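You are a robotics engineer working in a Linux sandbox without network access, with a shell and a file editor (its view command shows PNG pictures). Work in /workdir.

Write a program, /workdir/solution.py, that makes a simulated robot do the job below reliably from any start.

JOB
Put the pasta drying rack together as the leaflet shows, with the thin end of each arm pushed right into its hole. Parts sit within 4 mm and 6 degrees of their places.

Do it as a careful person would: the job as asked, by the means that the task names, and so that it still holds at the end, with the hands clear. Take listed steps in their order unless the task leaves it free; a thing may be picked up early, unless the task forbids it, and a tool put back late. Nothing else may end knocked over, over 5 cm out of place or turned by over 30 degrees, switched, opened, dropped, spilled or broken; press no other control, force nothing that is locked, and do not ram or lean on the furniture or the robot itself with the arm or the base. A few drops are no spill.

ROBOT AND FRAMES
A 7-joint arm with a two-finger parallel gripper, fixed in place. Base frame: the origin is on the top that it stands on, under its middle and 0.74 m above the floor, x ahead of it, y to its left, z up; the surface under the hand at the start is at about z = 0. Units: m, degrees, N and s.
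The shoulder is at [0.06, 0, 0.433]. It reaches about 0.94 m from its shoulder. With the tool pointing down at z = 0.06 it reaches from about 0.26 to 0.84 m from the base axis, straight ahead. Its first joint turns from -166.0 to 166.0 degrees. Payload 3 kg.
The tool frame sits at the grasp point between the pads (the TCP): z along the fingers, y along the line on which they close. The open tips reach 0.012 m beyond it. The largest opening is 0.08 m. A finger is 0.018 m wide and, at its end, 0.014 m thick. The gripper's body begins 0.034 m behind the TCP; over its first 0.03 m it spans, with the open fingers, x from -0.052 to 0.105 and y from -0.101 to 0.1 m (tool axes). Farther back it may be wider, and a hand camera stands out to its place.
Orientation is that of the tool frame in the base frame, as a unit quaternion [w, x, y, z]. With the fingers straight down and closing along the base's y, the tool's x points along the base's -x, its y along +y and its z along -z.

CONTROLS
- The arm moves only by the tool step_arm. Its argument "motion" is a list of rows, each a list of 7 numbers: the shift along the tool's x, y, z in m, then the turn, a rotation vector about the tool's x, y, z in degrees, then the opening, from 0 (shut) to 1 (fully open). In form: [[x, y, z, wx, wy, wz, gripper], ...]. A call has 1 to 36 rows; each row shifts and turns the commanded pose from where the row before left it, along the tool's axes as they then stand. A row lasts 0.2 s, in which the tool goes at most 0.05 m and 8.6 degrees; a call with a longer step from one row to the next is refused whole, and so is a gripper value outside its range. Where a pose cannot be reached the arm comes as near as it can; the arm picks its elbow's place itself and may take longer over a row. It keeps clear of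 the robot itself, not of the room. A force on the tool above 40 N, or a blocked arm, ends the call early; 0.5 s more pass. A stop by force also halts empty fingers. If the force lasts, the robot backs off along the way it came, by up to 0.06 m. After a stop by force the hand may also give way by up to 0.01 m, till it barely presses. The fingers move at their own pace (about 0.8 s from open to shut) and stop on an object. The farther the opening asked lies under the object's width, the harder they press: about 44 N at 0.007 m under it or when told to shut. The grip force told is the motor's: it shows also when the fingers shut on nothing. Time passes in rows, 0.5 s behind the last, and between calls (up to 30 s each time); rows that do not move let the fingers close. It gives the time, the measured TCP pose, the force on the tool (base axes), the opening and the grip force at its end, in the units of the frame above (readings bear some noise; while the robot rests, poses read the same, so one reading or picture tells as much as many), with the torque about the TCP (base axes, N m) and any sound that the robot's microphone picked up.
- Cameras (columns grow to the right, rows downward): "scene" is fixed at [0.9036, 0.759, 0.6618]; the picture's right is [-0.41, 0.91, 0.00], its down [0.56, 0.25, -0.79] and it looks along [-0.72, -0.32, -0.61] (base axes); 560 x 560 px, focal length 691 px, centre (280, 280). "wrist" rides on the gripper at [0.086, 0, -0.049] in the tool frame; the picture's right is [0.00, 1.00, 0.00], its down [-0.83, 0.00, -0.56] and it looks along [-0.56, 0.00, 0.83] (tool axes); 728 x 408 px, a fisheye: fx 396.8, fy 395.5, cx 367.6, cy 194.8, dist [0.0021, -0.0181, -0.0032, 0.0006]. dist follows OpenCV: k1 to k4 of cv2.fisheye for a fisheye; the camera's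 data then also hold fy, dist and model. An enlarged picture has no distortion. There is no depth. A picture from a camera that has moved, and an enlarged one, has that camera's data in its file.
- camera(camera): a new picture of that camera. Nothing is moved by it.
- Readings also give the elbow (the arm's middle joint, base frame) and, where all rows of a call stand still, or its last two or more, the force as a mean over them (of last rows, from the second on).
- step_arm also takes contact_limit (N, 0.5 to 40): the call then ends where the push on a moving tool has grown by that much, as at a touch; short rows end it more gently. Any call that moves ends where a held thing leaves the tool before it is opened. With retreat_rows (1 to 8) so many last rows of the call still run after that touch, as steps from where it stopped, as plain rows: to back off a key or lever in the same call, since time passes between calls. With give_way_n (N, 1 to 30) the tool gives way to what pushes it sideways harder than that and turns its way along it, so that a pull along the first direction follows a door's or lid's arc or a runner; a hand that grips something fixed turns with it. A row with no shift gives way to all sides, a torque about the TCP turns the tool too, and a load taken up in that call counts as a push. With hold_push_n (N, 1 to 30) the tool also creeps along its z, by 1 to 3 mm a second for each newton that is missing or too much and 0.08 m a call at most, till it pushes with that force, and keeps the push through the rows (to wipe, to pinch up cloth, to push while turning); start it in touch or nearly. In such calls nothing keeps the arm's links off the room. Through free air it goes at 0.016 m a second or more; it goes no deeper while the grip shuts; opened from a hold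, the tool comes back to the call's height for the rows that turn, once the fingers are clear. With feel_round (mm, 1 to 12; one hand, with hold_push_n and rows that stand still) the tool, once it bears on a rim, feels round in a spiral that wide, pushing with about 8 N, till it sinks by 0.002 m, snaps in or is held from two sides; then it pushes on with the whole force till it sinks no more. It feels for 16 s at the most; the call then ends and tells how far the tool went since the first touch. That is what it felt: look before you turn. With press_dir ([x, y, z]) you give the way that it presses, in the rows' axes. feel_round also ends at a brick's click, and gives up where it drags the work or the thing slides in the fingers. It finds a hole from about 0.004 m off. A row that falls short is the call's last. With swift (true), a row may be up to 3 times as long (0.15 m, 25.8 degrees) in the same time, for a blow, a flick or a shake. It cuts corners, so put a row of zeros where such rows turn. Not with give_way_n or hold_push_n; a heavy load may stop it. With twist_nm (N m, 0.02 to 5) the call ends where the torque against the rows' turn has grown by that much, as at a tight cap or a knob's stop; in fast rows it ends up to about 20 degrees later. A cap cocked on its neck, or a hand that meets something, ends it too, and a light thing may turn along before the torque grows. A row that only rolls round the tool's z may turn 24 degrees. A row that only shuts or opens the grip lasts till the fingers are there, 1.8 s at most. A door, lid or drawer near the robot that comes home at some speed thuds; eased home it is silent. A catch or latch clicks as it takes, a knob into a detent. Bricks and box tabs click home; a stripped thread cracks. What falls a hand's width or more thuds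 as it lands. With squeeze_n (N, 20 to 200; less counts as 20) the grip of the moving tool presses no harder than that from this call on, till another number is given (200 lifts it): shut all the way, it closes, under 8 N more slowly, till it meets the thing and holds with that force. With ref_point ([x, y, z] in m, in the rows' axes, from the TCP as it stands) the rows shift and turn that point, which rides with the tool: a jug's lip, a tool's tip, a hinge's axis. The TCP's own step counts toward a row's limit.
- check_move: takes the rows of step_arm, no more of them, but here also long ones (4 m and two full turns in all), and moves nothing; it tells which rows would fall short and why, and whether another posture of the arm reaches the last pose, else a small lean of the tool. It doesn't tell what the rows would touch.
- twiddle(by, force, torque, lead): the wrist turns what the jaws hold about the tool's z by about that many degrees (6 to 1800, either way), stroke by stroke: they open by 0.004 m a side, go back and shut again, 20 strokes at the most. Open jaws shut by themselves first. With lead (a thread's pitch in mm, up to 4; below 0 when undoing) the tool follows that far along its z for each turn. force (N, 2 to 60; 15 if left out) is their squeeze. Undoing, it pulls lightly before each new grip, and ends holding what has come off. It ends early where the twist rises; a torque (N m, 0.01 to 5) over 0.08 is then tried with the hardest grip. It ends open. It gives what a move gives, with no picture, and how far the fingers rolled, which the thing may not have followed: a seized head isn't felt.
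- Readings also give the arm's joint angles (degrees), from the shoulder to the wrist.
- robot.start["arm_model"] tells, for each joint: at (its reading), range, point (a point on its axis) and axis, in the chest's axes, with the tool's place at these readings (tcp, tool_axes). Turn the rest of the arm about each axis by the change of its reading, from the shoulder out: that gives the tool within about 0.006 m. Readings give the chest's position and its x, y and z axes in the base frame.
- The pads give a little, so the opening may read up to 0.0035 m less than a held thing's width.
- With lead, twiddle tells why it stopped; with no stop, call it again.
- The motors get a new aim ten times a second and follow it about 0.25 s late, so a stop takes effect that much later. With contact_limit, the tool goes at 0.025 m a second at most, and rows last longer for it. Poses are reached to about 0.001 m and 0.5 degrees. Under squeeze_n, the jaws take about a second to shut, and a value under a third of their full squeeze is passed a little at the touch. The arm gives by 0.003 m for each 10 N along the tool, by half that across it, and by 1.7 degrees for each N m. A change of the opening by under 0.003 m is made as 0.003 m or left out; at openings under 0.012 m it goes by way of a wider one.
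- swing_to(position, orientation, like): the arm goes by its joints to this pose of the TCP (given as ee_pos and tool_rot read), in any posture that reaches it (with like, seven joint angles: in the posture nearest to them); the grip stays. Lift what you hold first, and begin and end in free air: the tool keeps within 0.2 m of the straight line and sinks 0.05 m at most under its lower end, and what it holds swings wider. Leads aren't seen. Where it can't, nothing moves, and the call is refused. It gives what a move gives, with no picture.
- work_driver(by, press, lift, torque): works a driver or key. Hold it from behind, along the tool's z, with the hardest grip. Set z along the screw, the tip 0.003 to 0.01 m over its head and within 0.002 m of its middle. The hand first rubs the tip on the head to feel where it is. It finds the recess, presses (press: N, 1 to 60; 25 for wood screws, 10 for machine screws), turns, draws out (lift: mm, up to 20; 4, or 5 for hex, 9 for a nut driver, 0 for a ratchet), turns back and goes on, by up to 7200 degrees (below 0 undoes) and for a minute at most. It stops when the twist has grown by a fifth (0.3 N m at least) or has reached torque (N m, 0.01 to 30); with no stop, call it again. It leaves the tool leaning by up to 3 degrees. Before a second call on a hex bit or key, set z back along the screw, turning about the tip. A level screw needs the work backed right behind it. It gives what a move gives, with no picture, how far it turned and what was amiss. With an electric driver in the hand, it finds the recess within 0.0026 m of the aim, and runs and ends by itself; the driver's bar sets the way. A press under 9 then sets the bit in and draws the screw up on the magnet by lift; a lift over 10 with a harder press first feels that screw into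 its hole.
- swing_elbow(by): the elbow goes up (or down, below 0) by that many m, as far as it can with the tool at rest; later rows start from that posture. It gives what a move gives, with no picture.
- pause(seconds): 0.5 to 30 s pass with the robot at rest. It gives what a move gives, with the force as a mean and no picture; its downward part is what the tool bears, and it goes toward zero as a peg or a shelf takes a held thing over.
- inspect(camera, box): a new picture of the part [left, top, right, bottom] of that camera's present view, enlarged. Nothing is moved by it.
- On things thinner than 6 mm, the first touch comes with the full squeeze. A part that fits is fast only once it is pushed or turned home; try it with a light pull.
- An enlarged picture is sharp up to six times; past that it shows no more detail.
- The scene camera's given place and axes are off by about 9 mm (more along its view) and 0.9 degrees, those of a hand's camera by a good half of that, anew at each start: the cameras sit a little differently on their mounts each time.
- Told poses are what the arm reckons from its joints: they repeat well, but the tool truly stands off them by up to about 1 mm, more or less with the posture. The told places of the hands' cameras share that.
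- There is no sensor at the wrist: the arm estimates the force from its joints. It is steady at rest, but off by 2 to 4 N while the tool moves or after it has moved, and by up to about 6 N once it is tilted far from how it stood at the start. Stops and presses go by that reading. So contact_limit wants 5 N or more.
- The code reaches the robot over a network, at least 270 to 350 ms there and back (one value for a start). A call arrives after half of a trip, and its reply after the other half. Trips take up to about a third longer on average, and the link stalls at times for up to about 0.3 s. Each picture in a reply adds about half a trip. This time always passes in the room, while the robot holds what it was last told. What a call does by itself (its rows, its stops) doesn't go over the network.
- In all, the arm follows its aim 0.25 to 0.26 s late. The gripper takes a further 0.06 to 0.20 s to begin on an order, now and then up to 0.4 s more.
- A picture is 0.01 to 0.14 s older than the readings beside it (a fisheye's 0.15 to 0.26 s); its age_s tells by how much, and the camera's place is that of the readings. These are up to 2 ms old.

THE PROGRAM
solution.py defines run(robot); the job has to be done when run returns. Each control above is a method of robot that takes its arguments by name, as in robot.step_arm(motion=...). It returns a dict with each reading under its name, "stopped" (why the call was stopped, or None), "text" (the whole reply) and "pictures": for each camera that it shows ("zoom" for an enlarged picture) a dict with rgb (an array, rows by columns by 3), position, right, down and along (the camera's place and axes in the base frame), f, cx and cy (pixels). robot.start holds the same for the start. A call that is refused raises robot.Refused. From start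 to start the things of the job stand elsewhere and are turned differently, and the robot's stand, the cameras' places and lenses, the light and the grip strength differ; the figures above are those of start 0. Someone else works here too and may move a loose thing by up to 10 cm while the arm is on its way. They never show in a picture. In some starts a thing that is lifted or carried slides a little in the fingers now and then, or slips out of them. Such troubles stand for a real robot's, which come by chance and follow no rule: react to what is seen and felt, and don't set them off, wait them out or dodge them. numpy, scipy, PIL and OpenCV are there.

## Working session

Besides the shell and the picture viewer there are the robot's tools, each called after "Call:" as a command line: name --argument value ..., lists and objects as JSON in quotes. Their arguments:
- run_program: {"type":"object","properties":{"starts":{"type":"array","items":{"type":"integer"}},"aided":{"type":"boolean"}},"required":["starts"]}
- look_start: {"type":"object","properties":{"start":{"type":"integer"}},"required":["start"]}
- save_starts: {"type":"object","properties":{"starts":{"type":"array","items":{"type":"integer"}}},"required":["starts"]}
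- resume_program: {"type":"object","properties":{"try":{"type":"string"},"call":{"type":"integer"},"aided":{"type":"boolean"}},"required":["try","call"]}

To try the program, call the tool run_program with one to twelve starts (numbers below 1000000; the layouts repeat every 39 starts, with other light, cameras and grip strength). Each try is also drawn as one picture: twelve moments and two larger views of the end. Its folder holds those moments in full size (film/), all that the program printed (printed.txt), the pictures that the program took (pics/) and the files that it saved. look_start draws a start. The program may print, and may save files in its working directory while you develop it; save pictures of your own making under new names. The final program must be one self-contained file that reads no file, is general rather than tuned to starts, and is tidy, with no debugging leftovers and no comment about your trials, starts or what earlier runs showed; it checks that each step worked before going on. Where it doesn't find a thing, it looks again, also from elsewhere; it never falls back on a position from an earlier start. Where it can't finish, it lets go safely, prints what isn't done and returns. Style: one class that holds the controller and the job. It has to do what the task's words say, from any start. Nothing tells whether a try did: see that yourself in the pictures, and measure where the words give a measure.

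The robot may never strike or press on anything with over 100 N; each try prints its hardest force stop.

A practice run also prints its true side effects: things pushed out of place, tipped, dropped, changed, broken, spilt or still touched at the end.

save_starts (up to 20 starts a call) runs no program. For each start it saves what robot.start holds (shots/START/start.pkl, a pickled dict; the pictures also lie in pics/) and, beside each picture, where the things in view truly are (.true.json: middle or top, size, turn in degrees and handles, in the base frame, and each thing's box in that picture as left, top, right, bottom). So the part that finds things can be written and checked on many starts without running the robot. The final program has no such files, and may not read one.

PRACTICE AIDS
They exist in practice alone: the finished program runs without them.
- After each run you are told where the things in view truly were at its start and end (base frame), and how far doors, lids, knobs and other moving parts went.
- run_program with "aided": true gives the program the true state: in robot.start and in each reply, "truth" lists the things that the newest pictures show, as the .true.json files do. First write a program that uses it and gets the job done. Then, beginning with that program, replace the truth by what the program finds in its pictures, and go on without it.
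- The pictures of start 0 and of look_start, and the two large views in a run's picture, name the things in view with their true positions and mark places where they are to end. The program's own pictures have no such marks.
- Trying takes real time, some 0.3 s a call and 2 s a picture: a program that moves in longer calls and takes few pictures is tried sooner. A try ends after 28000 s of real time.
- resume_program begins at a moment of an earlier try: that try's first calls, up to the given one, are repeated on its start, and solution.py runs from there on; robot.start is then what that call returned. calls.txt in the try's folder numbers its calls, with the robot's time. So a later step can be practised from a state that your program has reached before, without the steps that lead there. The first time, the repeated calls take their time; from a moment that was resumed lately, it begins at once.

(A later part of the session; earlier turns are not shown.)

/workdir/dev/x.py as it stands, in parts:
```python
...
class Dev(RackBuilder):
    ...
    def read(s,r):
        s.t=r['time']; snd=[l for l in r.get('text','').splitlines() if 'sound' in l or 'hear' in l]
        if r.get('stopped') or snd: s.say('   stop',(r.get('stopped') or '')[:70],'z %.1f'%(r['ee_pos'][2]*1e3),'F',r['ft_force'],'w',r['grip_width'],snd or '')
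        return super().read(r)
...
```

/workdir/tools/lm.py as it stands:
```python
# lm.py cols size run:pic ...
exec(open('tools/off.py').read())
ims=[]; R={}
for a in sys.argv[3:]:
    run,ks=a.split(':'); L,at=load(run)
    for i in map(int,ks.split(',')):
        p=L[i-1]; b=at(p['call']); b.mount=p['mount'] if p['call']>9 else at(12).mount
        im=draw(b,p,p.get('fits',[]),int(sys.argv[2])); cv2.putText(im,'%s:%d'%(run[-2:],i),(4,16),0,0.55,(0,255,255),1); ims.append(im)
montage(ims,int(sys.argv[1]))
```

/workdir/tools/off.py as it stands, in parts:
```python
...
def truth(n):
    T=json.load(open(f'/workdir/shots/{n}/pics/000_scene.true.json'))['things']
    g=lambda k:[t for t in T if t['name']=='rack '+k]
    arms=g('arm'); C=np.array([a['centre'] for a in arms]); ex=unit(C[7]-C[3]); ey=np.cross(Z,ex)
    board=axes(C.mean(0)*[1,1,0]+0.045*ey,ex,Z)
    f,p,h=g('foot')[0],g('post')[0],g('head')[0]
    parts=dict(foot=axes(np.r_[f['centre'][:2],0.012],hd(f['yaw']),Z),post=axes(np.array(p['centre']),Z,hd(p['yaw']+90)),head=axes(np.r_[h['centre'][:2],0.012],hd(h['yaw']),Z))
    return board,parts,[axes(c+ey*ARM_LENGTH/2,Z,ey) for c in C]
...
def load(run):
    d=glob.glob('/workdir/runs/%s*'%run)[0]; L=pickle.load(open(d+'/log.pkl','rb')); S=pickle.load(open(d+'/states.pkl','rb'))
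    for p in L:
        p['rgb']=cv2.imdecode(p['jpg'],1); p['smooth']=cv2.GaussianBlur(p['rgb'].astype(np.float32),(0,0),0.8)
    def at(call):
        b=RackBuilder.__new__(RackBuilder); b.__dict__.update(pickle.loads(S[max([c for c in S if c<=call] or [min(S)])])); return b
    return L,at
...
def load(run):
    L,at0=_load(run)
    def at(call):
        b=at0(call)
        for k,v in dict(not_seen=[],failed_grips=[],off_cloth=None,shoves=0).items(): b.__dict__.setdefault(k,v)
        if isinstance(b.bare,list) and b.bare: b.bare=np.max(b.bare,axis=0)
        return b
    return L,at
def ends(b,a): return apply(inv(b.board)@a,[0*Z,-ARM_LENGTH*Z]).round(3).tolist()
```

```bash
cd /workdir && sed -n 1,30p runs/047_start131/trace.txt | cut -c1-200; echo ...; sed -n 312,334p runs/047_start131/trace.txt | cut -c1-200; echo ...; sed -n 375,420p runs/047_start131/trace.txt | cut -c1-200; ls runs/047_start131 runs/047_start131/film
```

```text
[0 0s p0] take_stock
[13 25s p4]    stock ['foot', 'post', 'head'] 8 fixed set() set() mount [ 0.4 -1.3 -3.2  0.8 -0.6 -0.4]
[13 25s p4] take_hold post
[18 45s p5]    fit look_closely post 0.92 [-0.  -1.  -5.  -0.1 -0.  -0. ]
[18 45s p5]    held True 0.0439 None [-0.17  0.1   0.03]
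[18 45s p5] take_hold post
[21 49s p6]    fit look_closely post 0.93 [ 0.  -0.2 -5.  -0.   0.   0. ]
[24 57s p6]    held True 0.0257 [19.  0. 14.  0. 66.  0.] [-0.18  0.1   0.03]
[25 59s p6] mount_post
[29 66s p7]    fit measure_load post 0.83 [-0.2 -0.9 -0.   0.5  0.1 -0. ]
[29 66s p7]    fit measure_load post 0.83 [-0.2 -0.9 -0.   0.5  0.1 -0. ]
[29 66s p7]    fit measure_load post 0.83 [ 0.  -0.   3.7  0.   0.  -0. ]
[29 66s p7]    fit measure_load post 0.83 [ 0.  -0.  -0.3  0.  -0.1  0. ]
[29 66s p7]    fit mount_post foot 0.21 [ 0.5  0.   0.  -0.  -0.  -0.2]
[29 66s p7] SETBACK The foot isn't where it was.
[29 66s p7] set_aside
[33 74s p8]    fit measure_load post 0.94 [-0.2 -0.  -0.   0.4 -0.1 -0. ]
[38 84s p8] take_stock
[49 104s p11] check_rack
[52 108s p12]    fit measure_head head 0.19 [ 0.2  0.1 -0.1  0.  -0.   0.1]
[52 108s p12]    fit measure_post post 0.24 [ 3.4  1.5 -0.   1.2 -0.3 -0.1]
[52 108s p12]    fit take_stock head 0.74 [-0.5  0.  -0.1  0.  -0.   0. ]
[52 108s p12]    fit take_stock post 0.68 [-0.  -2.5 -2.5 -0.2  0.  -0. ]
[52 108s p12]    fit take_stock post 0.76 [-3.7 -1.1 -3.8 -0.6 -1.  -0. ]
[52 108s p12]    fit take_stock arm 0.48 [-0.  -0.6  0.1 -0.3  0.  -0. ]
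[52 108s p12]    fit take_stock arm 0.87 [-10.2  -0.4  -2.8  -0.1   1.1   0. ]
[52 108s p12]    fit take_stock arm 0.46 [-0.  -0.1 -0.  -0.4  0.  -0. ]
[52 108s p12]    fit take_stock arm 0.85 [-10.4   1.4  -3.7   0.2   2.2   0. ]
[52 108s p12]    fit take_stock arm 0.51 [-0.  -0.6  0.1 -0.2  0.   0. ]
[52 108s p12]    fit take_stock arm 0.60 [ 9.9  0.7 -3.7 -0.3 -1.3  0. ]
...
[305 891s p65]    arm 6 out 0.0 yaw -0.3 sup 0.96 twist 0.2
[305 891s p65]    fit take_stock arm 0.57 [-1.4 -1.7 -2.7 -1.7 -1.9  0. ]
[305 891s p65]    fit take_stock arm 0.67 [ 1.2 -0.4  4.   0.4 -2.9  0. ]
[305 891s p65]    stock ['foot', 'post', 'head'] 2 fixed {'head', 'post'} {0, 2, 3, 4, 5, 6} mount [ 1.6 -1.3 -3.2  0.8 -0.8 -0.4]
[305 891s p65]    plan [-0.28 -0.05]>1* [-0.24 -0.04]>7*
[305 891s p65] take_hold arm
[305 891s p65]    held False 0.0798 None [-0.28 -0.05  0.01]
[305 891s p65] take_hold arm
[310 916s p66]    fit look_closely arm 0.91 [ 6.1  0.9  2.1 -0.   0.2 -0. ]
[310 916s p66]    fit look_closely arm 0.91 [-0.  0.  0. -0. -0.  0.]
[310 916s p66]    held True 0.0224 None [-0.24 -0.04  0.02]
[310 916s p66]    plan [-0.28 -0.05]>1* [-0.24 -0.04]>7*
[310 916s p66] take_hold arm
[310 916s p66]    held False 0.0224 None [-0.28 -0.05  0.01]
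[310 916s p66] take_hold arm
[313 933s p67]    fit look_closely arm 0.94 [-0.  -0.2  0.3  0.1  0.  -0. ]
[313 933s p67]    fit look_closely arm 0.94 [-0. -0.  0.  0.  0.  0.]
[316 943s p67]    held True 0.0086 [138.   0.  86.   0.  62.   0.] [-0.24 -0.04  0.03]
[317 945s p67] set_aside
[321 955s p68]    fit measure_load arm 0.96 [-0.4 -1.5 -1.2  0.6  0.4  0. ]
[326 964s p68]    plan [-0.28 -0.05]>7* [ 0.09 -0.25]>1
[326 964s p68] take_hold arm
[326 964s p68]    held False 0.0216 None [-0.28 -0.05  0.01]
...
[383 1108s p82]    arm 4 out 0.0 yaw -0.6 sup 0.97 twist -0.2
[383 1108s p82]    arm 5 out 0.0 yaw -0.2 sup 0.94 twist -0.2
[383 1108s p82]    arm 6 out 0.0 yaw -0.7 sup 0.97 twist -0.2
[383 1108s p82]    fit take_stock arm 0.41 [ 0.3  0.8 -1.9  0.1  0.3  0. ]
[383 1108s p82]    stock ['foot', 'post', 'head'] 1 fixed {'head', 'post'} {0, 1, 2, 3, 4, 5, 6} mount [ 1.6 -1.3 -3.2  0.8 -0.8 -0.4]
[383 1108s p82]    plan [-0.28 -0.04]>7*
[383 1108s p82] take_hold arm
[389 1135s p83]    fit look_closely arm 0.83 [-0.  -0.6  0.7 -0.2  0.  -0. ]
[389 1135s p83]    fit look_closely arm 0.83 [-0. -0.  0.  0.  0. -0.]
[392 1144s p83]    held True 0.0086 [139.   0.  86.   0.  62.   0.] [-0.28 -0.04  0.03]
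[393 1146s p83] set_aside
[399 1160s p84]    fit measure_load arm 0.96 [-0.1 -0.  -1.3  0.   0.7  0. ]
[404 1170s p84]    plan [ 0.09 -0.25]>7
[404 1170s p84] take_hold arm
[407 1174s p85]    fit look_closely arm 0.87 [-0.   0.4  0.2 -0.   0.   0. ]
[407 1174s p85]    fit look_closely arm 0.87 [-0.  0.  0. -0.  0.  0.]
[410 1184s p85]    held True 0.0086 [62.  0. 31.  0. 72.  0.] [ 0.09 -0.25  0.01]
[411 1186s p85] mount_arm
[417 1195s p86]    fit measure_load arm 0.99 [-0.  -0.3  0.1  0.4  0.6 -0. ]
[417 1195s p86]    fit measure_head head 1.45 [ 0. -0.  0. -0. -0. -0.]
[417 1195s p86] enter 7 0 0
[420 1203s p87]    fit measure_head head 1.60 [ 0.   0.   0.1 -0.  -0.  -0.1]
[420 1203s p87]    depth 7.6 tip vs rest [-0.5 -0.1 -9.6]
[420 1203s p87]    entered True
[420 1203s p87] push_home 7
[422 1210s p88]    fit measure_head head 1.39 [ 0.   0.   0.1 -0.  -0.  -0.1]
[422 1210s p88]    depth 16.6 tip vs rest [0.4 0.5 5. ]
[426 1216s p89]    fit measure_head head 1.69 [ 0. -0.  0. -0. -0.  0.]
[426 1216s p89]    arm 7 out 0.0 yaw 0.1 sup 0.99 twist -0.1
[426 1216s p89] check_rack
[429 1221s p90]    fit measure_head head 1.47 [ 0. -0. -0. -0. -0.  0.]
[429 1221s p90]    arm 0 out 0.0 yaw 0.4 sup 0.97 twist -0.0
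[429 1221s p90]    arm 1 out 0.0 yaw -0.0 sup 0.92 twist -0.0
[429 1221s p90]    arm 2 out 0.0 yaw 0.7 sup 0.96 twist -0.0
[429 1221s p90]    arm 3 out 0.0 yaw 0.0 sup 0.91 twist -0.0
[429 1221s p90]    arm 4 out 0.0 yaw -1.0 sup 0.96 twist -0.0
[429 1221s p90]    arm 5 out 0.0 yaw -0.7 sup 0.91 twist -0.0
[429 1221s p90]    arm 6 out 0.0 yaw -1.0 sup 0.94 twist -0.0
[429 1221s p90]    arm 7 out 0.0 yaw 0.1 sup 0.95 twist -0.0
runs/047_start131:
calls.txt
film
film.png
log.pkl
pics
printed.txt
solution.py
states.pkl
trace.txt
truth.pkl

runs/047_start131/film:
00_0s.png
01_38s.png
02_73s.png
03_108s.png
04_155s.png
05_218s.png
06_352s.png
07_520s.png
08_743s.png
09_932s.png
10_1097s.png
11_1226s.png
```

View /workdir/runs/047_start131/film.png

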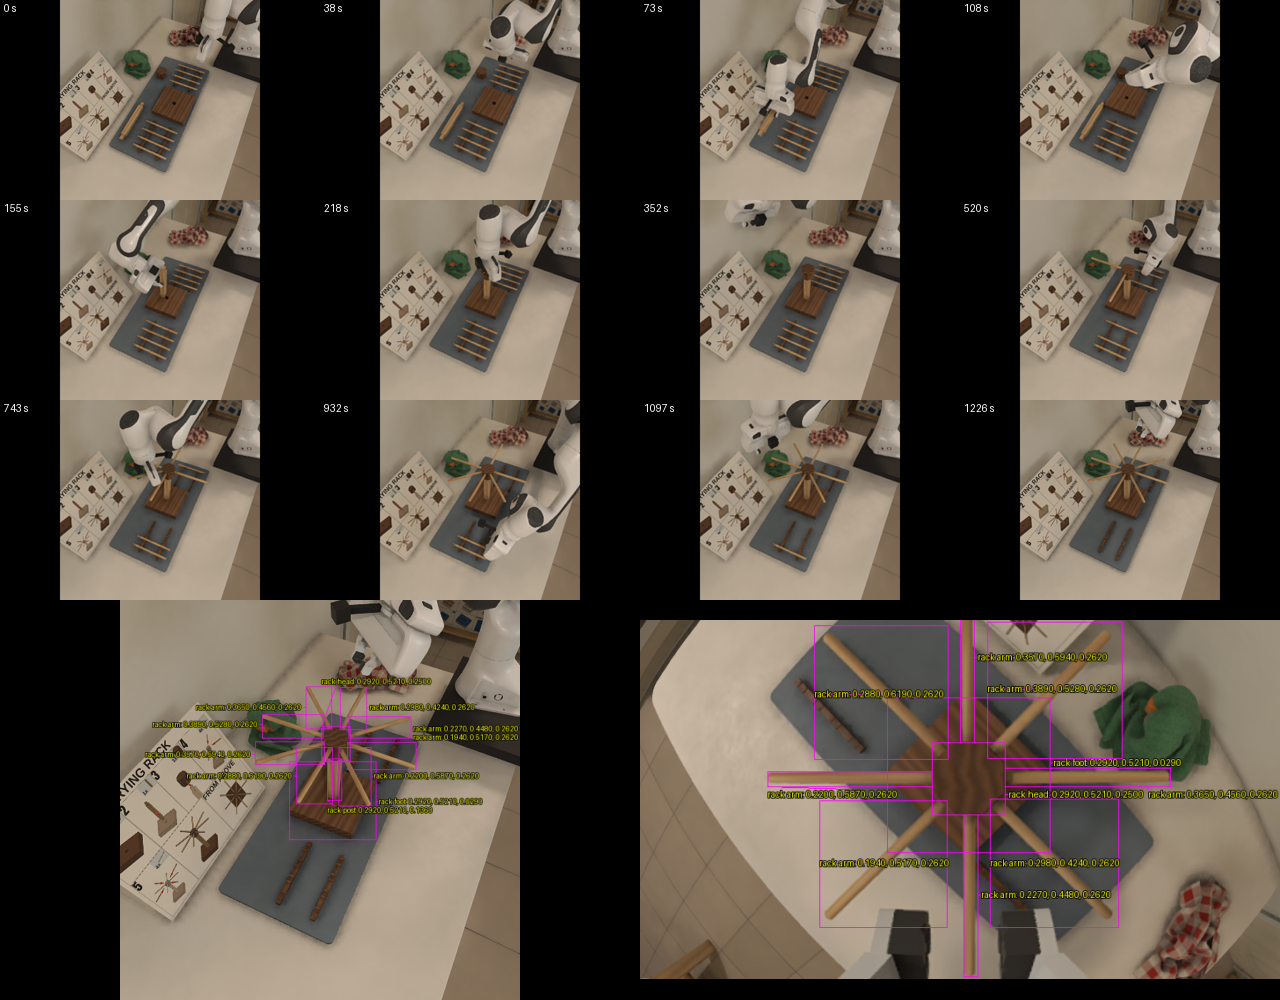

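```bash
cd /workdir && cat src/e_stock.py; cat dev/x.py | head -120
```

```text
    # ---- Taking stock ----

    def find_board(self):
        """Finds the board roughly, from the scene camera or else by looking round with the hand."""
        for bearing in (None, None, 0, 50, -50, 100, -100):
            if bearing is None:
                picture = self.keep(self.robot.camera(camera='scene')['pictures']['scene'], mounted=False)
            elif self.view(apply(turn(Z, bearing), 0.5 * X), 0.55, bearing, 0):
                picture = self.picture()
            for match in self.matches('board', picture, np.eye(4), 1.0)[:1]:
                self.board = self.guesses('board', picture, match)[0]
                return
        raise RuntimeError('The board with the parts is nowhere to be seen.')

    def outlooks(self):
        """Pictures of the board and the table round it, from one side after another."""
        for x, y, distance, facing, leeway in OUTLOOKS:
            if self.view(apply(self.board, (x, y, 0.02)), distance, heading(self.board[:3, 0]) + facing, leeway):
                yield self.picture()

    def map_table(self, pictures):
        """Notes where the table is bare, and how far each place is from the cloth."""
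        maps = np.max([self.chart(picture, self.board, 0.5, 0.01) for picture in pictures], axis=0)
        self.bare = maps[..., 0]
        cloth = np.uint8(maps[..., 4] > np.maximum(self.bare, 0.5))
        cloth = cv2.morphologyEx(cloth, cv2.MORPH_CLOSE, np.ones((5, 5)))
        inside, outside = (0.01 * cv2.distanceTransform(side, cv2.DIST_L2, 3) for side in (cloth, 1 - cloth))
        if inside.max() > 0.07:
            self.off_cloth = outside - inside

    def calibrate(self, pictures, things, reach):
        """Fits the board, some parts and the wrist camera's seat to the same pictures."""
        things = [('board', self.board)] + things
        fits = self.fit([(kind, place, SPREADS[kind]) for kind, place in things], pictures, reach, calibrate=True)
        self.board = fits[0][0]
        if fits[0][1] < 0.45:
            self.board, self.mount = None, np.eye(4)
            raise RuntimeError("The board isn't where it seemed to be.")

    def missing(self):
        """How many of each kind are not accounted for."""
        kinds = [kind for kind, _ in self.things() + ([self.held] if self.held else [])]
        return {kind: count - kinds.count(kind) for kind, count in KIT.items() if kinds.count(kind) < count}

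    def take_stock(self):
        """Finds all parts, first where they were, looking from more and more sides while one is missing."""
        fresh = self.board is None
        if fresh:
            self.find_board()
        if not self.held:
            self.set_opening(FULL_OPENING)
        outlooks = self.outlooks()
        pictures = list(itertools.islice(outlooks, 3))
        if fresh and pictures:
            for match in self.matches('board', pictures[0], self.board, 0.45)[:1]:
                self.board = self.guesses('board', pictures[0], match)[0]
            self.calibrate([self.board_on_table(picture) for picture in pictures], [], 0.025)
            self.calibrate(pictures, [], 0.004)
        while not self.place_foot(pictures[:4]):
            further = next(outlooks, None)
            if further is None and self.held:
                return
            if further is None:
                raise RuntimeError("The foot can't be found.")
            pictures.insert(0, further)
        trusted = self.source is None or self.check_rack()
        for kind, place in self.things():
            if self.is_loose(kind, place):
                seen, support = self.fit_lying(kind, [place], pictures[:4], 0.003, self.others(place))
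                self.move_part(kind, place, seen if support > 0.5 and not self.is_phantom(kind, seen) else None)
        while True:
            for kind, count in self.missing().items():
                for place in self.spot(kind, pictures[:4], count):
                    self.move_part(kind, None, place)
            further = next(outlooks, None) if self.missing() else None
            if further is None:
                break
            pictures.insert(0, further)
        if self.missing():
            self.not_seen = []
        if fresh:
            self.calibrate(pictures[:4], self.things(), 0.003)
        self.map_table(pictures)
        self.stale = not trusted

    def is_phantom(self, kind, place):
        """Whether close looks have twice failed to show a part that seemed to lie there."""
        return sum(np.linalg.norm(middle_of(kind, place) - miss) < 0.015 for miss in self.not_seen) > 1

    def is_loose(self, kind, place):
        return any(place is arm for arm in self.loose_arms) if kind == 'arm' else kind not in self.fixed | {'foot'}

    def others(self, place):
        """The boxes of the parts that may hide the one at that place."""
        return self.boxes([(kind, other) for kind, other in self.things() if other is not place and kind != 'foot'])

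    def place_foot(self, pictures):
        """Finds the foot, much of which may be hidden; what is fixed to it goes along. Returns whether it was seen."""
        found = self.spot('foot', pictures)
        if not found and 'foot' in self.parts:
            seen, support = self.fit_lying('foot', [self.parts['foot']], pictures, 0.004, self.others(None))
            found = [seen] if support > 0.55 else []
        for foot in found:
            turned = heading((np.linalg.inv(self.parts.get('foot', foot)) @ foot)[:3, 0])
            self.parts['foot'] = foot @ turn(Z, -90 * round(turned / 90))
            self.parts.update({kind: self.home(kind) for kind in self.fixed})
        return bool(found)

    def measure_head(self, picture, hole=None):
        """The head's pose on the post, which has some play, and how well it fits the picture.

        A picture of one hole's face doesn't tell the head's height, and there it may be pushed far along that hole.
        """
        home = self.home('head')
        head = self.parts['head'] if 'head' in self.fixed else home
        if hole is None:
            head, offsets = shift(Z * (home[2, 3] - head[2, 3])) @ head, 0.004 * GRID
        else:
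            offsets = [0.003 * k * turn(Z, 45 * hole)[:3, 0] for k in sorted(range(-4, 5), key=abs)]
        masks = self.boxes([('arm', self.seat(filled) @ shift(-PIN * Z)) for filled in self.filled])
        for reach in (0.002, 0.0006, 0.0006):
            spread = (0.003, 0.003, 0.0007 if hole is None and reach < 0.001 else 0.0001, 0.1, 0.1, 2)
            guesses = [head @ shift(offset) for offset in offsets]
            head, support = self.best_fit('head', guesses, [picture], reach, spread, masks)
            top, offsets = apply(head, Z * HEAD_HEIGHT), 0.0012 * GRID
            head = axes(top, head[:3, 0], top - self.post_pivot()) @ shift(-Z * HEAD_HEIGHT)
        return head, support

    def measure_post(self, picture):
        """The post's pose in the foot, and how well it fits the picture."""
        guesses = [shift(offset) @ self.home('post') for offset in 0.004 * GRID]
        return self.best_fit('post', guesses, [picture], 0.003, (0.002, 0.002, 0.0005, 0.5, 0.5, 1))

    def post_pivot(self):
        return apply(self.parts['foot'], Z * (FOOT_HEIGHT - TENON / 2))

    def shoulder_gap(self, picture, hole):
        """How far an arm's shoulder stands off the head: the outermost edge that is too sharp for a shadow."""
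        outs, angles = np.arange(0.016, -0.0005, -0.0001), np.radians(np.arange(-70, 71, 2))
        skin = apply(self.seat(hole, 0), np.dstack(np.broadcast_arrays(
            ARM_RADIUS * np.cos(angles), ARM_RADIUS * np.sin(angles), -PIN - outs[:, None])))
        pixels = np.float32(self.project(picture, apply(np.linalg.inv(self.eye(picture)), skin)))
        shade = np.log(5 + cv2.remap(picture['smooth'], pixels[..., 0], pixels[..., 1], cv2.INTER_LINEAR))
        shown = self.in_sight(picture, skin.reshape(-1, 3), self.boxes([('head', self.parts['head'])], 0.0004))
        shown = shown.reshape(len(outs), -1)
        bend = (np.abs(shade[8:] - 2 * shade[4:-4] + shade[:-8]).mean(2) * shown[8:] * shown[:-8]).mean(1)
        return outs[8 + np.argmax(bend > 0.19)] if bend.max() > 0.19 else 0.0

    def measure_arm(self, picture, hole):
        """How far the arm of a hole stands out of it and points aside, and how well that fits the picture."""
        out, masks = self.shoulder_gap(picture, hole), self.boxes([('head', self.parts['head'])], 0.0005)
        straight = self.seat(hole, -SAG * out, out)
        arm, support = self.best_fit('arm', [straight @ swivel(yaw) for yaw in (0, 2, -2, 4, -4)], [picture], 0.002,
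                                     SPREADS['in hole'], masks)
        arm = self.fit([('arm', arm, SPREADS['in hole'])], [picture], 0.0006, masks)[0][0]
        aside = middle_of('arm', np.linalg.inv(straight) @ arm)[1]
        return (out, np.degrees(2 * aside / (ARM_LENGTH - PIN))), support

    def check_rack(self):
        """Looks at what stands on the foot, and from further sides while less is seen than should be there.

        Returns whether the look can be trusted; a held arm may hide what seems to be gone.
        """
        top = apply(self.home('head'), Z * HOLE_HEIGHT)
        fixed, seating = set(), {}
        for leeway in (180, 60, 60):
            moved = self.view(top, 0.2, heading(self.tool[:3, 0]) + 120, leeway, 0 if 'head' in self.fixed else 20)
            if not moved and leeway == 180:
                if self.held:
                    return False
                raise RuntimeError("The rack can't be looked at.")
            picture = self.zoom(top + 0.06 * np.array([X, -X, Y, -Y, 0.2 * Z, -Z]))
            head, support = self.measure_head(picture)
            if support > HEAD_SEEN:
                fixed, self.parts['head'] = {'post', 'head'}, head
                for hole in range(8):
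                    seen, support = self.measure_arm(picture, hole)
                    if support > 0.6:
                        seating[hole] = seen
            elif self.measure_post(picture)[1] > 0.8:
                fixed.add('post')
            if fixed >= self.fixed and set(seating) >= self.filled:
                break
        else:
            if self.held:
                return False
        self.fixed, self.filled, self.seating = fixed, set(seating), seating
        if fixed:
            self.parts['post'] = self.home('post')
        return True

import pickle, time, traceback, io
np.set_printoptions(precision=2,suppress=True,linewidth=160)
inv=np.linalg.inv
def six(a,b):
    d=inv(a)@b; return np.r_[d[:3,3]*1e3,Rotation.from_matrix(d[:3,:3]).as_rotvec(degrees=True)]
class Wrap:
    def __init__(s,r,base=0): s.r=r; s.n=base; s.start=r.start; s.Refused=r.Refused; s.refused=[]; s.truth=[]
    def __getattr__(s,k):
        f=getattr(s.r,k)
        def g(**a):
            s.n+=1
            try: r=f(**a); s.truth.append((s.n,k,[(t['name'],t['centre'],t.get('yaw')) for t in r.get('truth',[]) if t['name'].startswith('rack')])) if isinstance(r,dict) and r.get('truth') else 0; return r
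            except s.Refused as e: s.n-=1; s.refused.append((s.n,str(e)[:300])); raise
        return g
class Dev(RackBuilder):
    def __init__(s,robot,state=None):
        s.log=[]; s.states={}; s.t=0; s.lines=[]
        if state is None: super().__init__(Wrap(robot)); s.first=robot.start['arm_model'],robot.start['chest position']
        else:
            s.__dict__.update(state); s.robot=Wrap(robot,state['ncall']); s.log=[]; s.states={}; s.lines=[]
            s.__dict__.setdefault('off_cloth',None); s.__dict__.setdefault('shoves',0); s.__dict__.setdefault('reviewed',0); s.setbacks=RuntimeError,robot.Refused
            if 'seating' not in state: s.seating={h:(o,0) for h,o in s.standing_out.items()}; s.straightened=0
    def say(s,*a): s.lines.append('[%d %.0fs p%d] '%(s.robot.n,s.t,len(s.log))+' '.join(str(x) for x in a))
    def keep(s,p,mounted=True):
        p=super().keep(p,mounted); q={k:v for k,v in p.items() if k not in('smooth','rgb')}; q['jpg']=cv2.imencode('.png',p['rgb'])[1]; q['call']=s.robot.n; q['mount']=getattr(s,'mount',np.eye(4)); s.log.append(q); return p
    def read(s,r):
        s.t=r['time']; snd=[l for l in r.get('text','').splitlines() if 'sound' in l or 'hear' in l]
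        if r.get('stopped') or snd: s.say('   stop',(r.get('stopped') or '')[:70],'z %.1f'%(r['ee_pos'][2]*1e3),'F',r['ft_force'],'w',r['grip_width'],snd or '')
        return super().read(r)
    def best_fit(s,kind,guesses,pictures,reach,spread,boxes=()):
        r=super().best_fit(kind,guesses,pictures,reach,spread,boxes)
        import sys; who=sys._getframe(1).f_code.co_name
        if who=='fit_lying': who=sys._getframe(2).f_code.co_name
        if r[0] is None or who=='measure_head' and reach>0.001: s.second=False; return r
        if who=='measure_head' and not s.second: s.second=True; return r
        if r[1]>0.45 and who!='spot' or who not in('spot','measure_arm'): s.log[-1].setdefault('fits',[]).append((kind,r[0],r[1]))
        if who not in('spot','measure_arm'): s.say('   fit',who,kind,'%.2f'%r[1],six(guesses[0],r[0]).round(1))
        return r
    def measure_arm(s,p,h):
        r=super().measure_arm(p,h)
        if r[1]>0.4 or h in s.filled: s.say('   arm',h,'out %.1f yaw %.1f sup %.2f twist %.1f'%(r[0][0]*1e3,r[0][1],r[1],s.twist()))
        return r
    def shoulder_gap(s,p,h):
        import sys
        r=super().shoulder_gap(p,h)
        if sys._getframe(1).f_code.co_name!='measure_arm': s.say('   gap',h,'%.1f'%(r*1e3))
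        return r
    def pin_depth(s,h):
        r=super().pin_depth(h); s.say('   depth %.1f'%(r*1e3),'tip vs rest',(inv(s.seat(h))@s.tool@s.held[1])[:3,3].round(4)*1e3); return r
    def schedule(s,*a):
        r=super().schedule(*a); s.say('   plan',*['%s>%d%s'%(apply(inv(s.board),middle_of('arm',x))[:2].round(2),h,'*'*int(b)) for x,h,b in r]); return r
    def snapshot(s):
        s.ncall=s.robot.n; s.states[s.ncall]=pickle.dumps({k:v for k,v in s.__dict__.items() if k not in('robot','log','states','lines','setbacks')})
    def advance(s):
        s.snapshot()
        try: return super().advance()
        except RuntimeError as e: s.say('SETBACK',e); print('[%d]'%s.robot.n,end=' '); raise
    def save(s):
        s.snapshot(); pickle.dump(s.robot.truth,open('truth.pkl','wb')); pickle.dump(s.log,open('log.pkl','wb')); pickle.dump(s.states,open('states.pkl','wb')); open('trace.txt','w').write('\n'.join(s.lines+['REFUSED %s %s'%r for r in s.robot.refused])+'\n')
def traced(name):
    def f(s,*a,**k):
        s.say(name,*[x for x in a if isinstance(x,(str,int))]); t=time.process_time()
        r=getattr(RackBuilder,name)(s,*a,**k)
        if name=='take_stock': s.say('   stock',list(s.parts),len(s.loose_arms),'fixed',s.fixed,s.filled,'mount',six(np.eye(4),s.mount).round(1))
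        if name=='take_hold': s.say('   held',r,s.width,s.held and six(np.eye(4),s.held[1]).round(0),apply(inv(s.board),middle_of(a[0],a[1])).round(3))
        if name=='feel_end': s.say('   grip',six(np.eye(4),s.held[1]).round(1))
        if name=='enter': s.say('   entered',r)
        return r
    setattr(Dev,name,f)
for n in 'take_stock take_hold set_aside mount_post mount_head mount_arm push_home push_again shove shed check_rack give_up press_on enter feel_end'.split():
    if hasattr(RackBuilder,n): traced(n)
def resume(robot,run,call):
    import glob
    return Dev(robot,pickle.loads(pickle.load(open(glob.glob('/workdir/runs/%s/states.pkl'%run)[0],'rb'))[call]))
def drive(b,f=None):
    try: (f or b.build)()
    except Exception: print(traceback.format_exc()[-1200:])
    finally: b.save(); print("refused",[n for n,_ in b.robot.refused],"calls",b.robot.n,'time',b.t,'cpu %.0f'%time.process_time())
def tr(b,label=''):
    r=b.robot.camera(camera='scene'); b.scene=r['pictures']['scene']; T=r['truth']
    f=[t for t in T if t['name']=='rack foot'][0]; c=np.array(f['centre']); out=[]
    for t in T:
        if t['name'] in('rack head','rack arm') and t['centre'][2]>0.1:
            v=np.array(t['centre'])-c; out.append('%s r%.1f@%.0f z%.0f %s'%(t['name'][5],np.hypot(*v[:2])*1e3,heading(v),t['centre'][2]*1e3,t['foot_top_z'] if 'arm' in t['name'] else t['yaw']))
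    print(label,*out)
def szoom(b,P,size):
    c=b.scene; v=np.array(P)-c['position']; z=v@c['along']; u=v@c['right']/z*c['f']+c['cx']+14; w=v@c['down']/z*c['f']+c['cy']; h=size/2/z*c['f']
    u=np.clip(u,h,560-h); w=np.clip(w,h,560-h); b.keep(b.robot.inspect(camera='scene',box=[float(x) for x in(u-h,w-h,u+h,w+h)])['pictures']['zoom'])
_rr=RackBuilder.run_rows
def run_rows(s,poses,**o):
    r=_rr(s,poses,**o)
    if getattr(Dev,'VERB',0): s.say('      rows',len(poses),r,'err',six(poses[-1],s.tool).round(1))
    return r
Dev.run_rows=run_rows
_sw=RackBuilder.swing
def swing(s,p):
    n=len(s.robot.refused); q=s.joints.copy(); r=_sw(s,p)
    if len(s.robot.refused)>n: s.say('   refusedswing',np.degrees(q).round(),np.degrees(p).round(),s.tool[:3,3].round(3),s.forward(p[None])[0][0][:3,3].round(3))
    if getattr(Dev,'VERB',0): s.say('      swing',r,'err',six(s.aim,s.tool).round(1))
    return r
Dev.swing=swing
```

```bash
cd /workdir && python3 - <<'E'
exec(open('tools/off.py').read())
L,at=load('047_start122')
p=[q for q in L if q['call']==91][0]
print(p.keys())
print(p['tool'], p['load'])
b=at(96); print(b.tool); print([ends(b,a) for a in b.loose_arms])
b=at(87); print(b.held, b.width)
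T=pickle.load(open('runs/047_start122/truth.pkl','rb'))
for n,k,t in T:
    if 88<=n<=102: print(n,k,[(a[5:],np.round(c,4).tolist(),y) for a,c,y in t if 'arm' in a and c[2]<0.02 or c[2]>0.03 and 'arm' in a])
E
grep -n "plan" runs/047_start131/trace.txt | cut -c1-250; grep -c . runs/047_start131/trace.txt; cat runs/047_start122/printed.txt
```

```text
dict_keys(['position', 'right', 'down', 'along', 'f', 'cx', 'cy', 'fy', 'dist', 'model', 'age_s', 'frame', 'width', 'load', 'mounted', 'jpg', 'call', 'mount', 'fits', 'rgb', 'smooth'])
75:[112 226s p21]    plan [ 0.19 -0.04]>2 [ 0.23 -0.05]>4 [-0.29 -0.05]>0* [-0.19 -0.05]>6 [ 0.14 -0.05]>1 [-0.15 -0.05]>3 [-0.24 -0.05]>7* [ 0.28 -0.05]>5
86:[117 261s p22]    plan [ 0.23 -0.05]>2 [-0.19 -0.05]>4 [ 0.19 -0.05]>6 [-0.29 -0.05]>0* [ 0.14 -0.05]>3 [-0.15 -0.05]>7 [ 0.28 -0.05]>5 [-0.24 -0.05]>1*
97:[120 289s p23]    plan [-0.19 -0.05]>2 [ 0.19 -0.05]>6 [ 0.23 -0.05]>4 [-0.29 -0.05]>0* [ 0.14 -0.05]>3 [-0.15 -0.05]>5 [ 0.28 -0.05]>7 [-0.24 -0.05]>1*
108:[125 325s p24]    plan [ 0.19 -0.05]>2 [-0.19 -0.04]>4 [ 0.23 -0.05]>6 [-0.29 -0.05]>0* [ 0.14 -0.05]>3 [-0.15 -0.05]>5 [ 0.28 -0.05]>7 [-0.24 -0.05]>1*
131:[147 397s p29]    plan [-0.19 -0.04]>4 [ 0.23 -0.05]>6 [-0.29 -0.05]>0* [ 0.14 -0.05]>1 [-0.15 -0.05]>3 [ 0.28 -0.05]>5 [-0.24 -0.05]>7*
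154:[168 468s p34]    plan [-0.15 -0.05]>6 [-0.29 -0.05]>0* [ 0.14 -0.05]>3 [ 0.28 -0.05]>1 [ 0.23 -0.05]>5 [-0.24 -0.05]>7*
165:[173 498s p35]    plan [ 0.23 -0.05]>6 [-0.29 -0.05]>0* [ 0.14 -0.05]>3 [-0.24 -0.05]>1* [ 0.28 -0.05]>7 [-0.15 -0.04]>5
188:[194 559s p40]    plan [-0.29 -0.05]>0* [ 0.14 -0.05]>3 [ 0.28 -0.05]>7 [-0.15 -0.04]>5 [-0.24 -0.05]>1*
201:[199 581s p41]    plan [ 0.14 -0.05]>0 [ 0.28 -0.05]>7 [-0.29 -0.05]>1* [-0.15 -0.04]>5 [-0.24 -0.05]>3*
230:[224 650s p47]    plan [ 0.28 -0.05]>1 [-0.15 -0.04]>3 [-0.29 -0.05]>5* [-0.24 -0.05]>7*
241:[228 673s p48]    plan [-0.15 -0.04]>3 [-0.29 -0.05]>1* [-0.24 -0.05]>7* [ 0.28 -0.05]>5
264:[253 746s p53]    plan [ 0.28 -0.05]>5 [-0.29 -0.05]>1* [-0.24 -0.05]>7*
287:[277 816s p58]    plan [-0.29 -0.05]>1* [-0.24 -0.05]>7*
316:[305 891s p65]    plan [-0.28 -0.05]>1* [-0.24 -0.04]>7*
323:[310 916s p66]    plan [-0.28 -0.05]>1* [-0.24 -0.04]>7*
332:[326 964s p68]    plan [-0.28 -0.05]>7* [ 0.09 -0.25]>1
354:[347 1023s p73]    plan [-0.28 -0.05]>7*
380:[383 1108s p82]    plan [-0.28 -0.04]>7*
387:[404 1170s p84]    plan [ 0.09 -0.25]>7
413
The rack is put together.
refused [] calls 321 time 803.7 cpu 195Traceback (most recent call last):
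  File "<stdin>", line 5, in <module>
KeyError: 'tool'
```

```bash
cd /workdir && grep -l "passed its limit" runs/0[34]*/trace.txt | while read f; do echo $f; grep -B3 "passed its limit" $f | cut -c1-170; done | tail -60; grep -n -B14 -A12 "SETBACK" runs/047_start132/trace.txt | cut -c1-200
```

```text
runs/034_start83/trace.txt
[235 662s p51]    held True 0.0086 [ -23.    0.    5.  138.    0. -116.] [ 0.05 -0.24  0.01]
[236 664s p51] set_aside
[240 675s p52]    fit measure_load arm 0.94 [ 0.5 -0.   0.6  0.1 -0.  -0. ]
[243 682s p52]    stop stopped in row 1: the force on the tool passed its limit at 40 N (the  z 13.6 F [-2.1, 1.1, 4.4] w 0.0216 
runs/047_start122/trace.txt
[86 216s p14]    held True 0.0084 [ -83.    0.   -5.  138.    0. -116.] [ 0.15 -0.04  0.03]
[87 218s p14] set_aside
[91 228s p15]    fit measure_load arm 0.96 [ 0.4  0.3  0.  -0.2  0.3 -0. ]
[95 236s p15]    stop stopped in row 1: the force on the tool passed its limit at 40 N (the  z 13.5 F [0.3, -0.3, 0.8] w 0.0186 
191-[289 728s p58]    fit look_closely arm 0.75 [-0.  -0.1 -0.8 -0.2  0.   0. ]
192-[289 728s p58]    fit look_closely arm 0.75 [-0.  0.  0. -0.  0.  0.]
193-[292 737s p58]    held True 0.0086 [66.  0. 13.  0. 86.  0.] [ 0.09 -0.34  0.01]
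194-[293 739s p58] mount_arm
195-[297 746s p59]    fit measure_load arm 0.95 [ 0.1  0.  -0.2 -0.   0.5 -0. ]
196-[297 746s p59]    fit measure_head head 1.34 [-0.  0.  0.  0.  0.  0.]
197-[297 746s p59] enter 3 0 0
198-[300 755s p60]    fit measure_head head 1.91 [ 0.  -0.   0.1  0.   0.   0. ]
199-[300 755s p60]    depth 6.9 tip vs rest [ -0.5  -0.3 -10.7]
200-[300 755s p60]    entered True
201-[300 755s p60] push_home 3
202-[302 761s p61]    fit measure_head head 1.29 [ 0.7  0.7 -0.   0.   0.  -0.1]
203-[302 761s p61]    depth 16.6 tip vs rest [ 0.8 -0.2  4.4]
204-[306 768s p62]    fit measure_head head 0.33 [-0.   0.2 -0.  -0.   0.   0.1]
205:[306 768s p62] SETBACK The head isn't where it was.
206-[306 768s p62] take_stock
207-[318 788s p65] check_rack
208-[322 795s p66]    fit measure_head head 1.23 [-0.  0.  0.  0. -0. -0.]
209-[322 795s p66]    arm 0 out 0.0 yaw -0.7 sup 0.96 twist -0.2
210-[322 795s p66]    arm 1 out 0.0 yaw 1.0 sup 0.97 twist -0.2
211-[322 795s p66]    arm 2 out 0.0 yaw 0.5 sup 0.98 twist -0.2
212-[322 795s p66]    arm 3 out 0.0 yaw -0.3 sup 0.98 twist -0.2
213-[322 795s p66]    arm 4 out 0.0 yaw 0.4 sup 0.99 twist -0.2
214-[322 795s p66]    arm 5 out 0.0 yaw 0.1 sup 0.97 twist -0.2
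215-[322 795s p66]    arm 6 out 0.0 yaw 0.5 sup 0.97 twist -0.2
216-[322 795s p66]    arm 7 out 0.0 yaw -1.1 sup 0.86 twist -0.2
217-[322 795s p66]    stock ['foot', 'post', 'head'] 0 fixed {'head', 'post'} {0, 1, 2, 3, 4, 5, 6, 7} mount [ 4.4  4.8  7.2 -0.3 -0.5 -0. ]
```

```bash
cd /workdir && python3 - <<'E'
exec(open('tools/off.py').read())
for run,c0,c1 in (('047_start122',87,96),('034_start83',236,244)):
    L,at=load(run)
    b=at(c1); print(b.tool, np.degrees(np.arcsin(b.tool[2,1]))); print([ends(b,a) for a in b.loose_arms])
    b=at(c0); print(b.held, b.width)
    T=pickle.load(open('runs/%s/truth.pkl'%run,'rb'))
    for n,k,t in T:
        if c0<=n<=c1+6: print(n,k,[(a[5:],np.round(c,4).tolist(),y) for a,c,y in t if 'arm' in a and c[2]<0.02 or 0.2>c[2]>0.03 and 'arm' in a])
E
```

```text
[[-0.743  0.656 -0.129  0.712]
 [ 0.647  0.755  0.11  -0.037]
 [ 0.17  -0.002 -0.986  0.065]
 [ 0.     0.     0.     1.   ]] -0.09893896696262697
[[[0.236, 0.04, 0.029], [0.236, -0.129, 0.029]], [[0.281, 0.04, 0.029], [0.281, -0.129, 0.029]], [[0.191, 0.04, 0.029], [0.191, -0.129, 0.029]], [[-0.144, 0.04, 0.029], [-0.144, -0.129, 0.029]], [[-0.234, 0.04, 0.029], [-0.234, -0.129, 0.029]], [[-0.189, 0.04, 0.029], [-0.189, -0.129, 0.029]], [[0.13, -0.295, 0.005], [-0.04, -0.295, 0.005]], [[0.285, -0.355, 0.005], [0.165, -0.235, 0.005]]]
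('arm', array([[ 0.169,  0.   , -0.986, -0.083],
       [ 0.   , -1.   , -0.   , -0.   ],
       [-0.986,  0.   , -0.169, -0.005],
       [ 0.   ,  0.   ,  0.   ,  1.   ]])) 0.0084
87 step_arm [('arm', [0.53, -0.047, 0.005], -176.0), ('arm', [0.627, 0.21, 0.083], -87.0)]
88 swing_to [('arm', [0.53, -0.047, 0.005], -176.0), ('arm', [0.675, 0.187, 0.116], -117.0)]
89 swing_to [('arm', [0.53, -0.047, 0.005], -176.0), ('arm', [0.711, -0.035, 0.055], 139.0)]
90 pause [('arm', [0.53, -0.047, 0.005], -176.0), ('arm', [0.711, -0.035, 0.055], 139.0)]
91 camera [('arm', [0.53, -0.047, 0.005], -176.0), ('arm', [0.711, -0.035, 0.055], 139.0)]
92 step_arm [('arm', [0.53, -0.047, 0.005], -176.0)]
93 step_arm [('arm', [0.53, -0.047, 0.005], -176.0), ('arm', [0.711, -0.035, 0.005], 139.0)]
94 step_arm [('arm', [0.53, -0.047, 0.005], -176.0), ('arm', [0.711, -0.035, 0.005], 139.0)]
95 step_arm [('arm', [0.53, -0.047, 0.005], -176.0), ('arm', [0.71, -0.037, 0.005], 139.0)]
96 step_arm [('arm', [0.53, -0.047, 0.005], -176.0), ('arm', [0.708, -0.038, 0.005], 139.0)]
97 swing_to [('arm', [0.53, -0.047, 0.005], -176.0), ('arm', [0.708, -0.038, 0.005], 139.0)]
98 swing_to [('arm', [0.53, -0.047, 0.005], -176.0), ('arm', [0.708, -0.038, 0.005], 139.0)]
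99 swing_to [('arm', [0.53, -0.047, 0.005], -176.0), ('arm', [0.708, -0.038, 0.005], 139.0)]
100 pause [('arm', [0.53, -0.047, 0.005], -176.0), ('arm', [0.708, -0.038, 0.005], 139.0)]
101 camera [('arm', [0.53, -0.047, 0.005], -176.0), ('arm', [0.708, -0.038, 0.005], 139.0)]
102 step_arm [('arm', [0.53, -0.047, 0.005], -176.0), ('arm', [0.708, -0.038, 0.005], 139.0)]
[[-0.983 -0.066 -0.169  0.375]
 [-0.065  0.998 -0.012 -0.013]
 [ 0.169 -0.    -0.986  0.062]
 [ 0.     0.     0.     1.   ]] -0.020963149262052908
[[[-0.309, -0.341, 0.005], [-0.14, -0.342, 0.005]], [[-0.096, -0.295, 0.005], [-0.265, -0.296, 0.005]], [[-0.095, -0.25, 0.005], [-0.265, -0.25, 0.005]]]
('arm', array([[ 0.172, -0.   , -0.985, -0.023],
       [-0.   , -1.   ,  0.   ,  0.   ],
       [-0.985,  0.   , -0.172,  0.005],
       [ 0.   ,  0.   ,  0.   ,  1.   ]])) 0.0086
236 step_arm [('arm', [0.309, -0.062, 0.005], -176.0), ('arm', [0.538, 0.008, 0.06], 56.0), ('arm', [0.267, -0.109, 0.005], -176.0)]
237 swing_to [('arm', [0.309, -0.062, 0.005], -176.0), ('arm', [0.267, -0.109, 0.005], -176.0)]
238 swing_to [('arm', [0.309, -0.062, 0.005], -176.0), ('arm', [0.29, -0.096, 0.118], -146.0), ('arm', [0.267, -0.109, 0.005], -176.0)]
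239 swing_to [('arm', [0.309, -0.062, 0.005], -176.0), ('arm', [0.305, -0.017, 0.055], -176.0), ('arm', [0.267, -0.109, 0.005], -176.0)]
240 camera [('arm', [0.309, -0.062, 0.005], -176.0), ('arm', [0.305, -0.016, 0.055], -176.0), ('arm', [0.267, -0.109, 0.005], -176.0)]
241 step_arm [('arm', [0.309, -0.062, 0.005], -176.0), ('arm', [0.267, -0.109, 0.005], -176.0)]
242 step_arm [('arm', [0.309, -0.062, 0.005], -176.0), ('arm', [0.304, -0.017, 0.005], -176.0), ('arm', [0.267, -0.109, 0.005], -176.0)]
243 step_arm [('arm', [0.309, -0.062, 0.005], -176.0), ('arm', [0.304, -0.017, 0.005], -176.0), ('arm', [0.267, -0.109, 0.005], -176.0)]
244 step_arm [('arm', [0.309, -0.062, 0.005], -176.0), ('arm', [0.304, -0.017, 0.005], -176.0), ('arm', [0.267, -0.109, 0.005], -176.0)]
245 swing_to [('arm', [0.309, -0.062, 0.005], -176.0), ('arm', [0.304, -0.017, 0.005], -176.0), ('arm', [0.267, -0.109, 0.005], -176.0)]
246 camera [('arm', [0.309, -0.062, 0.005], -176.0), ('arm', [0.304, -0.017, 0.005], -176.0), ('arm', [0.267, -0.109, 0.005], -176.0)]
247 swing_to [('arm', [0.309, -0.062, 0.005], -176.0), ('arm', [0.304, -0.017, 0.005], -176.0), ('arm', [0.267, -0.109, 0.005], -176.0)]
248 swing_to [('arm', [0.309, -0.062, 0.005], -176.0), ('arm', [0.304, -0.017, 0.005], -176.0), ('arm', [0.267, -0.109, 0.005], -176.0)]
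249 camera [('arm', [0.309, -0.062, 0.005], -176.0), ('arm', [0.304, -0.017, 0.005], -176.0), ('arm', [0.267, -0.109, 0.005], -176.0)]
250 step_arm [('arm', [0.309, -0.062, 0.005], -176.0), ('arm', [0.304, -0.017, 0.005], -176.0), ('arm', [0.267, -0.109, 0.005], -176.0)]
```

```bash
cd /workdir && sed -n 72,112p runs/047_start131/trace.txt | cut -c1-160;  sed -n 152,166p runs/047_start131/trace.txt | cut -c1-160; python3 tools/lm.py 2 600 047_start132:61,047_start132:62 2>&1 | tail -3
```

```text
[106 218s p20]    stop stopped in row 22: the force on the tool changed by as much as was ask z 257.1 F [0.3, -0.2, 1.6] w 0.0577 
[109 222s p20] check_rack
[112 226s p21]    fit measure_head head 1.58 [ 0. -0. -0. -0. -0. -0.]
[112 226s p21]    plan [ 0.19 -0.04]>2 [ 0.23 -0.05]>4 [-0.29 -0.05]>0* [-0.19 -0.05]>6 [ 0.14 -0.05]>1 [-0.15 -0.05]>3 [-0.24 -0.05]>7* [ 0.28 -0.05]>5
[112 226s p21] take_hold arm
[112 226s p21]    held False 0.0798 None [-0.29 -0.05  0.01]
[112 226s p21] take_hold arm
[112 226s p21]    held False 0.0798 None [-0.24 -0.05  0.02]
[112 226s p21] shove arm
[112 226s p21] shove arm
[112 226s p21] take_hold arm
[117 261s p22]    fit look_closely arm 0.81 [-0.   0.3  0.  -0.1  0.  -0. ]
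[117 261s p22]    fit look_closely arm 0.96 [-0.   0.  -6.1 -0.   0.   0. ]
[117 261s p22]    held True 0.0218 None [ 0.19 -0.04  0.03]
[117 261s p22]    plan [ 0.23 -0.05]>2 [-0.19 -0.05]>4 [ 0.19 -0.05]>6 [-0.29 -0.05]>0* [ 0.14 -0.05]>3 [-0.15 -0.05]>7 [ 0.28 -0.05]>5 [-0.24 -0.05]>1*
[117 261s p22] take_hold arm
[117 261s p22]    held False 0.0218 None [-0.29 -0.05  0.01]
[117 261s p22] take_hold arm
[117 261s p22]    held False 0.0218 None [-0.24 -0.05  0.02]
[117 261s p22] shove arm
[117 261s p22] shove arm
[117 261s p22] take_hold arm
[120 289s p23]    fit look_closely arm 0.80 [-0.   0.1  0.  -0.6  0.  -0. ]
[120 289s p23]    fit look_closely arm 0.94 [-0.  -0.  -6.8  0.   0.  -0. ]
[120 289s p23]    held True 0.0218 None [ 0.23 -0.04  0.02]
[120 289s p23]    plan [-0.19 -0.05]>2 [ 0.19 -0.05]>6 [ 0.23 -0.05]>4 [-0.29 -0.05]>0* [ 0.14 -0.05]>3 [-0.15 -0.05]>5 [ 0.28 -0.05]>7 [-0.24 -0.05]>1*
[120 289s p23] take_hold arm
[120 289s p23]    held False 0.0218 None [-0.29 -0.05  0.01]
[120 289s p23] take_hold arm
[120 289s p23]    held False 0.0218 None [-0.24 -0.05  0.02]
[120 289s p23] shove arm
[120 289s p23] shove arm
[120 289s p23] take_hold arm
[125 325s p24]    fit look_closely arm 0.92 [ 6.3 -0.1  3.3 -0.1 -1.  -0. ]
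[125 325s p24]    fit look_closely arm 0.92 [-0.  0. -0. -0.  0.  0.]
[125 325s p24]    held True 0.0218 None [-0.19 -0.05  0.02]
[125 325s p24]    plan [ 0.19 -0.05]>2 [-0.19 -0.04]>4 [ 0.23 -0.05]>6 [-0.29 -0.05]>0* [ 0.14 -0.05]>3 [-0.15 -0.05]>5 [ 0.28 -0.05]>7 [-0.24 -0.05]>1*
[125 325s p24] take_hold arm
[125 325s p24]    held False 0.0218 None [-0.29 -0.05  0.01]
[125 325s p24] take_hold arm
[125 325s p24]    held False 0.0218 None [-0.24 -0.05  0.02]
[168 468s p34]    fit measure_head head 1.59 [-0.  0.  0.  0.  0. -0.]
[168 468s p34]    arm 4 out 0.0 yaw -0.4 sup 0.99 twist 0.1
[168 468s p34]    plan [-0.15 -0.05]>6 [-0.29 -0.05]>0* [ 0.14 -0.05]>3 [ 0.28 -0.05]>1 [ 0.23 -0.05]>5 [-0.24 -0.05]>7*
[168 468s p34] take_hold arm
[168 468s p34]    held False 0.0221 None [-0.29 -0.05  0.01]
[168 468s p34] take_hold arm
[168 468s p34]    held False 0.0221 None [-0.24 -0.05  0.02]
[168 468s p34] shove arm
[168 468s p34] shove arm
[168 468s p34] take_hold arm
[173 498s p35]    fit look_closely arm 0.93 [ 4.7 -0.7  2.8 -0.2 -1.1 -0. ]
[173 498s p35]    fit look_closely arm 0.93 [-0.  0.  0. -0.  0.  0.]
[173 498s p35]    held True 0.0221 None [-0.15 -0.05  0.02]
[173 498s p35]    plan [ 0.23 -0.05]>6 [-0.29 -0.05]>0* [ 0.14 -0.05]>3 [-0.24 -0.05]>1* [ 0.28 -0.05]>7 [-0.15 -0.04]>5
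[173 498s p35] take_hold arm
    run,ks=a.split(':'); L,at=load(run)
    ^^^^^^
ValueError: too many values to unpack (expected 2)
```

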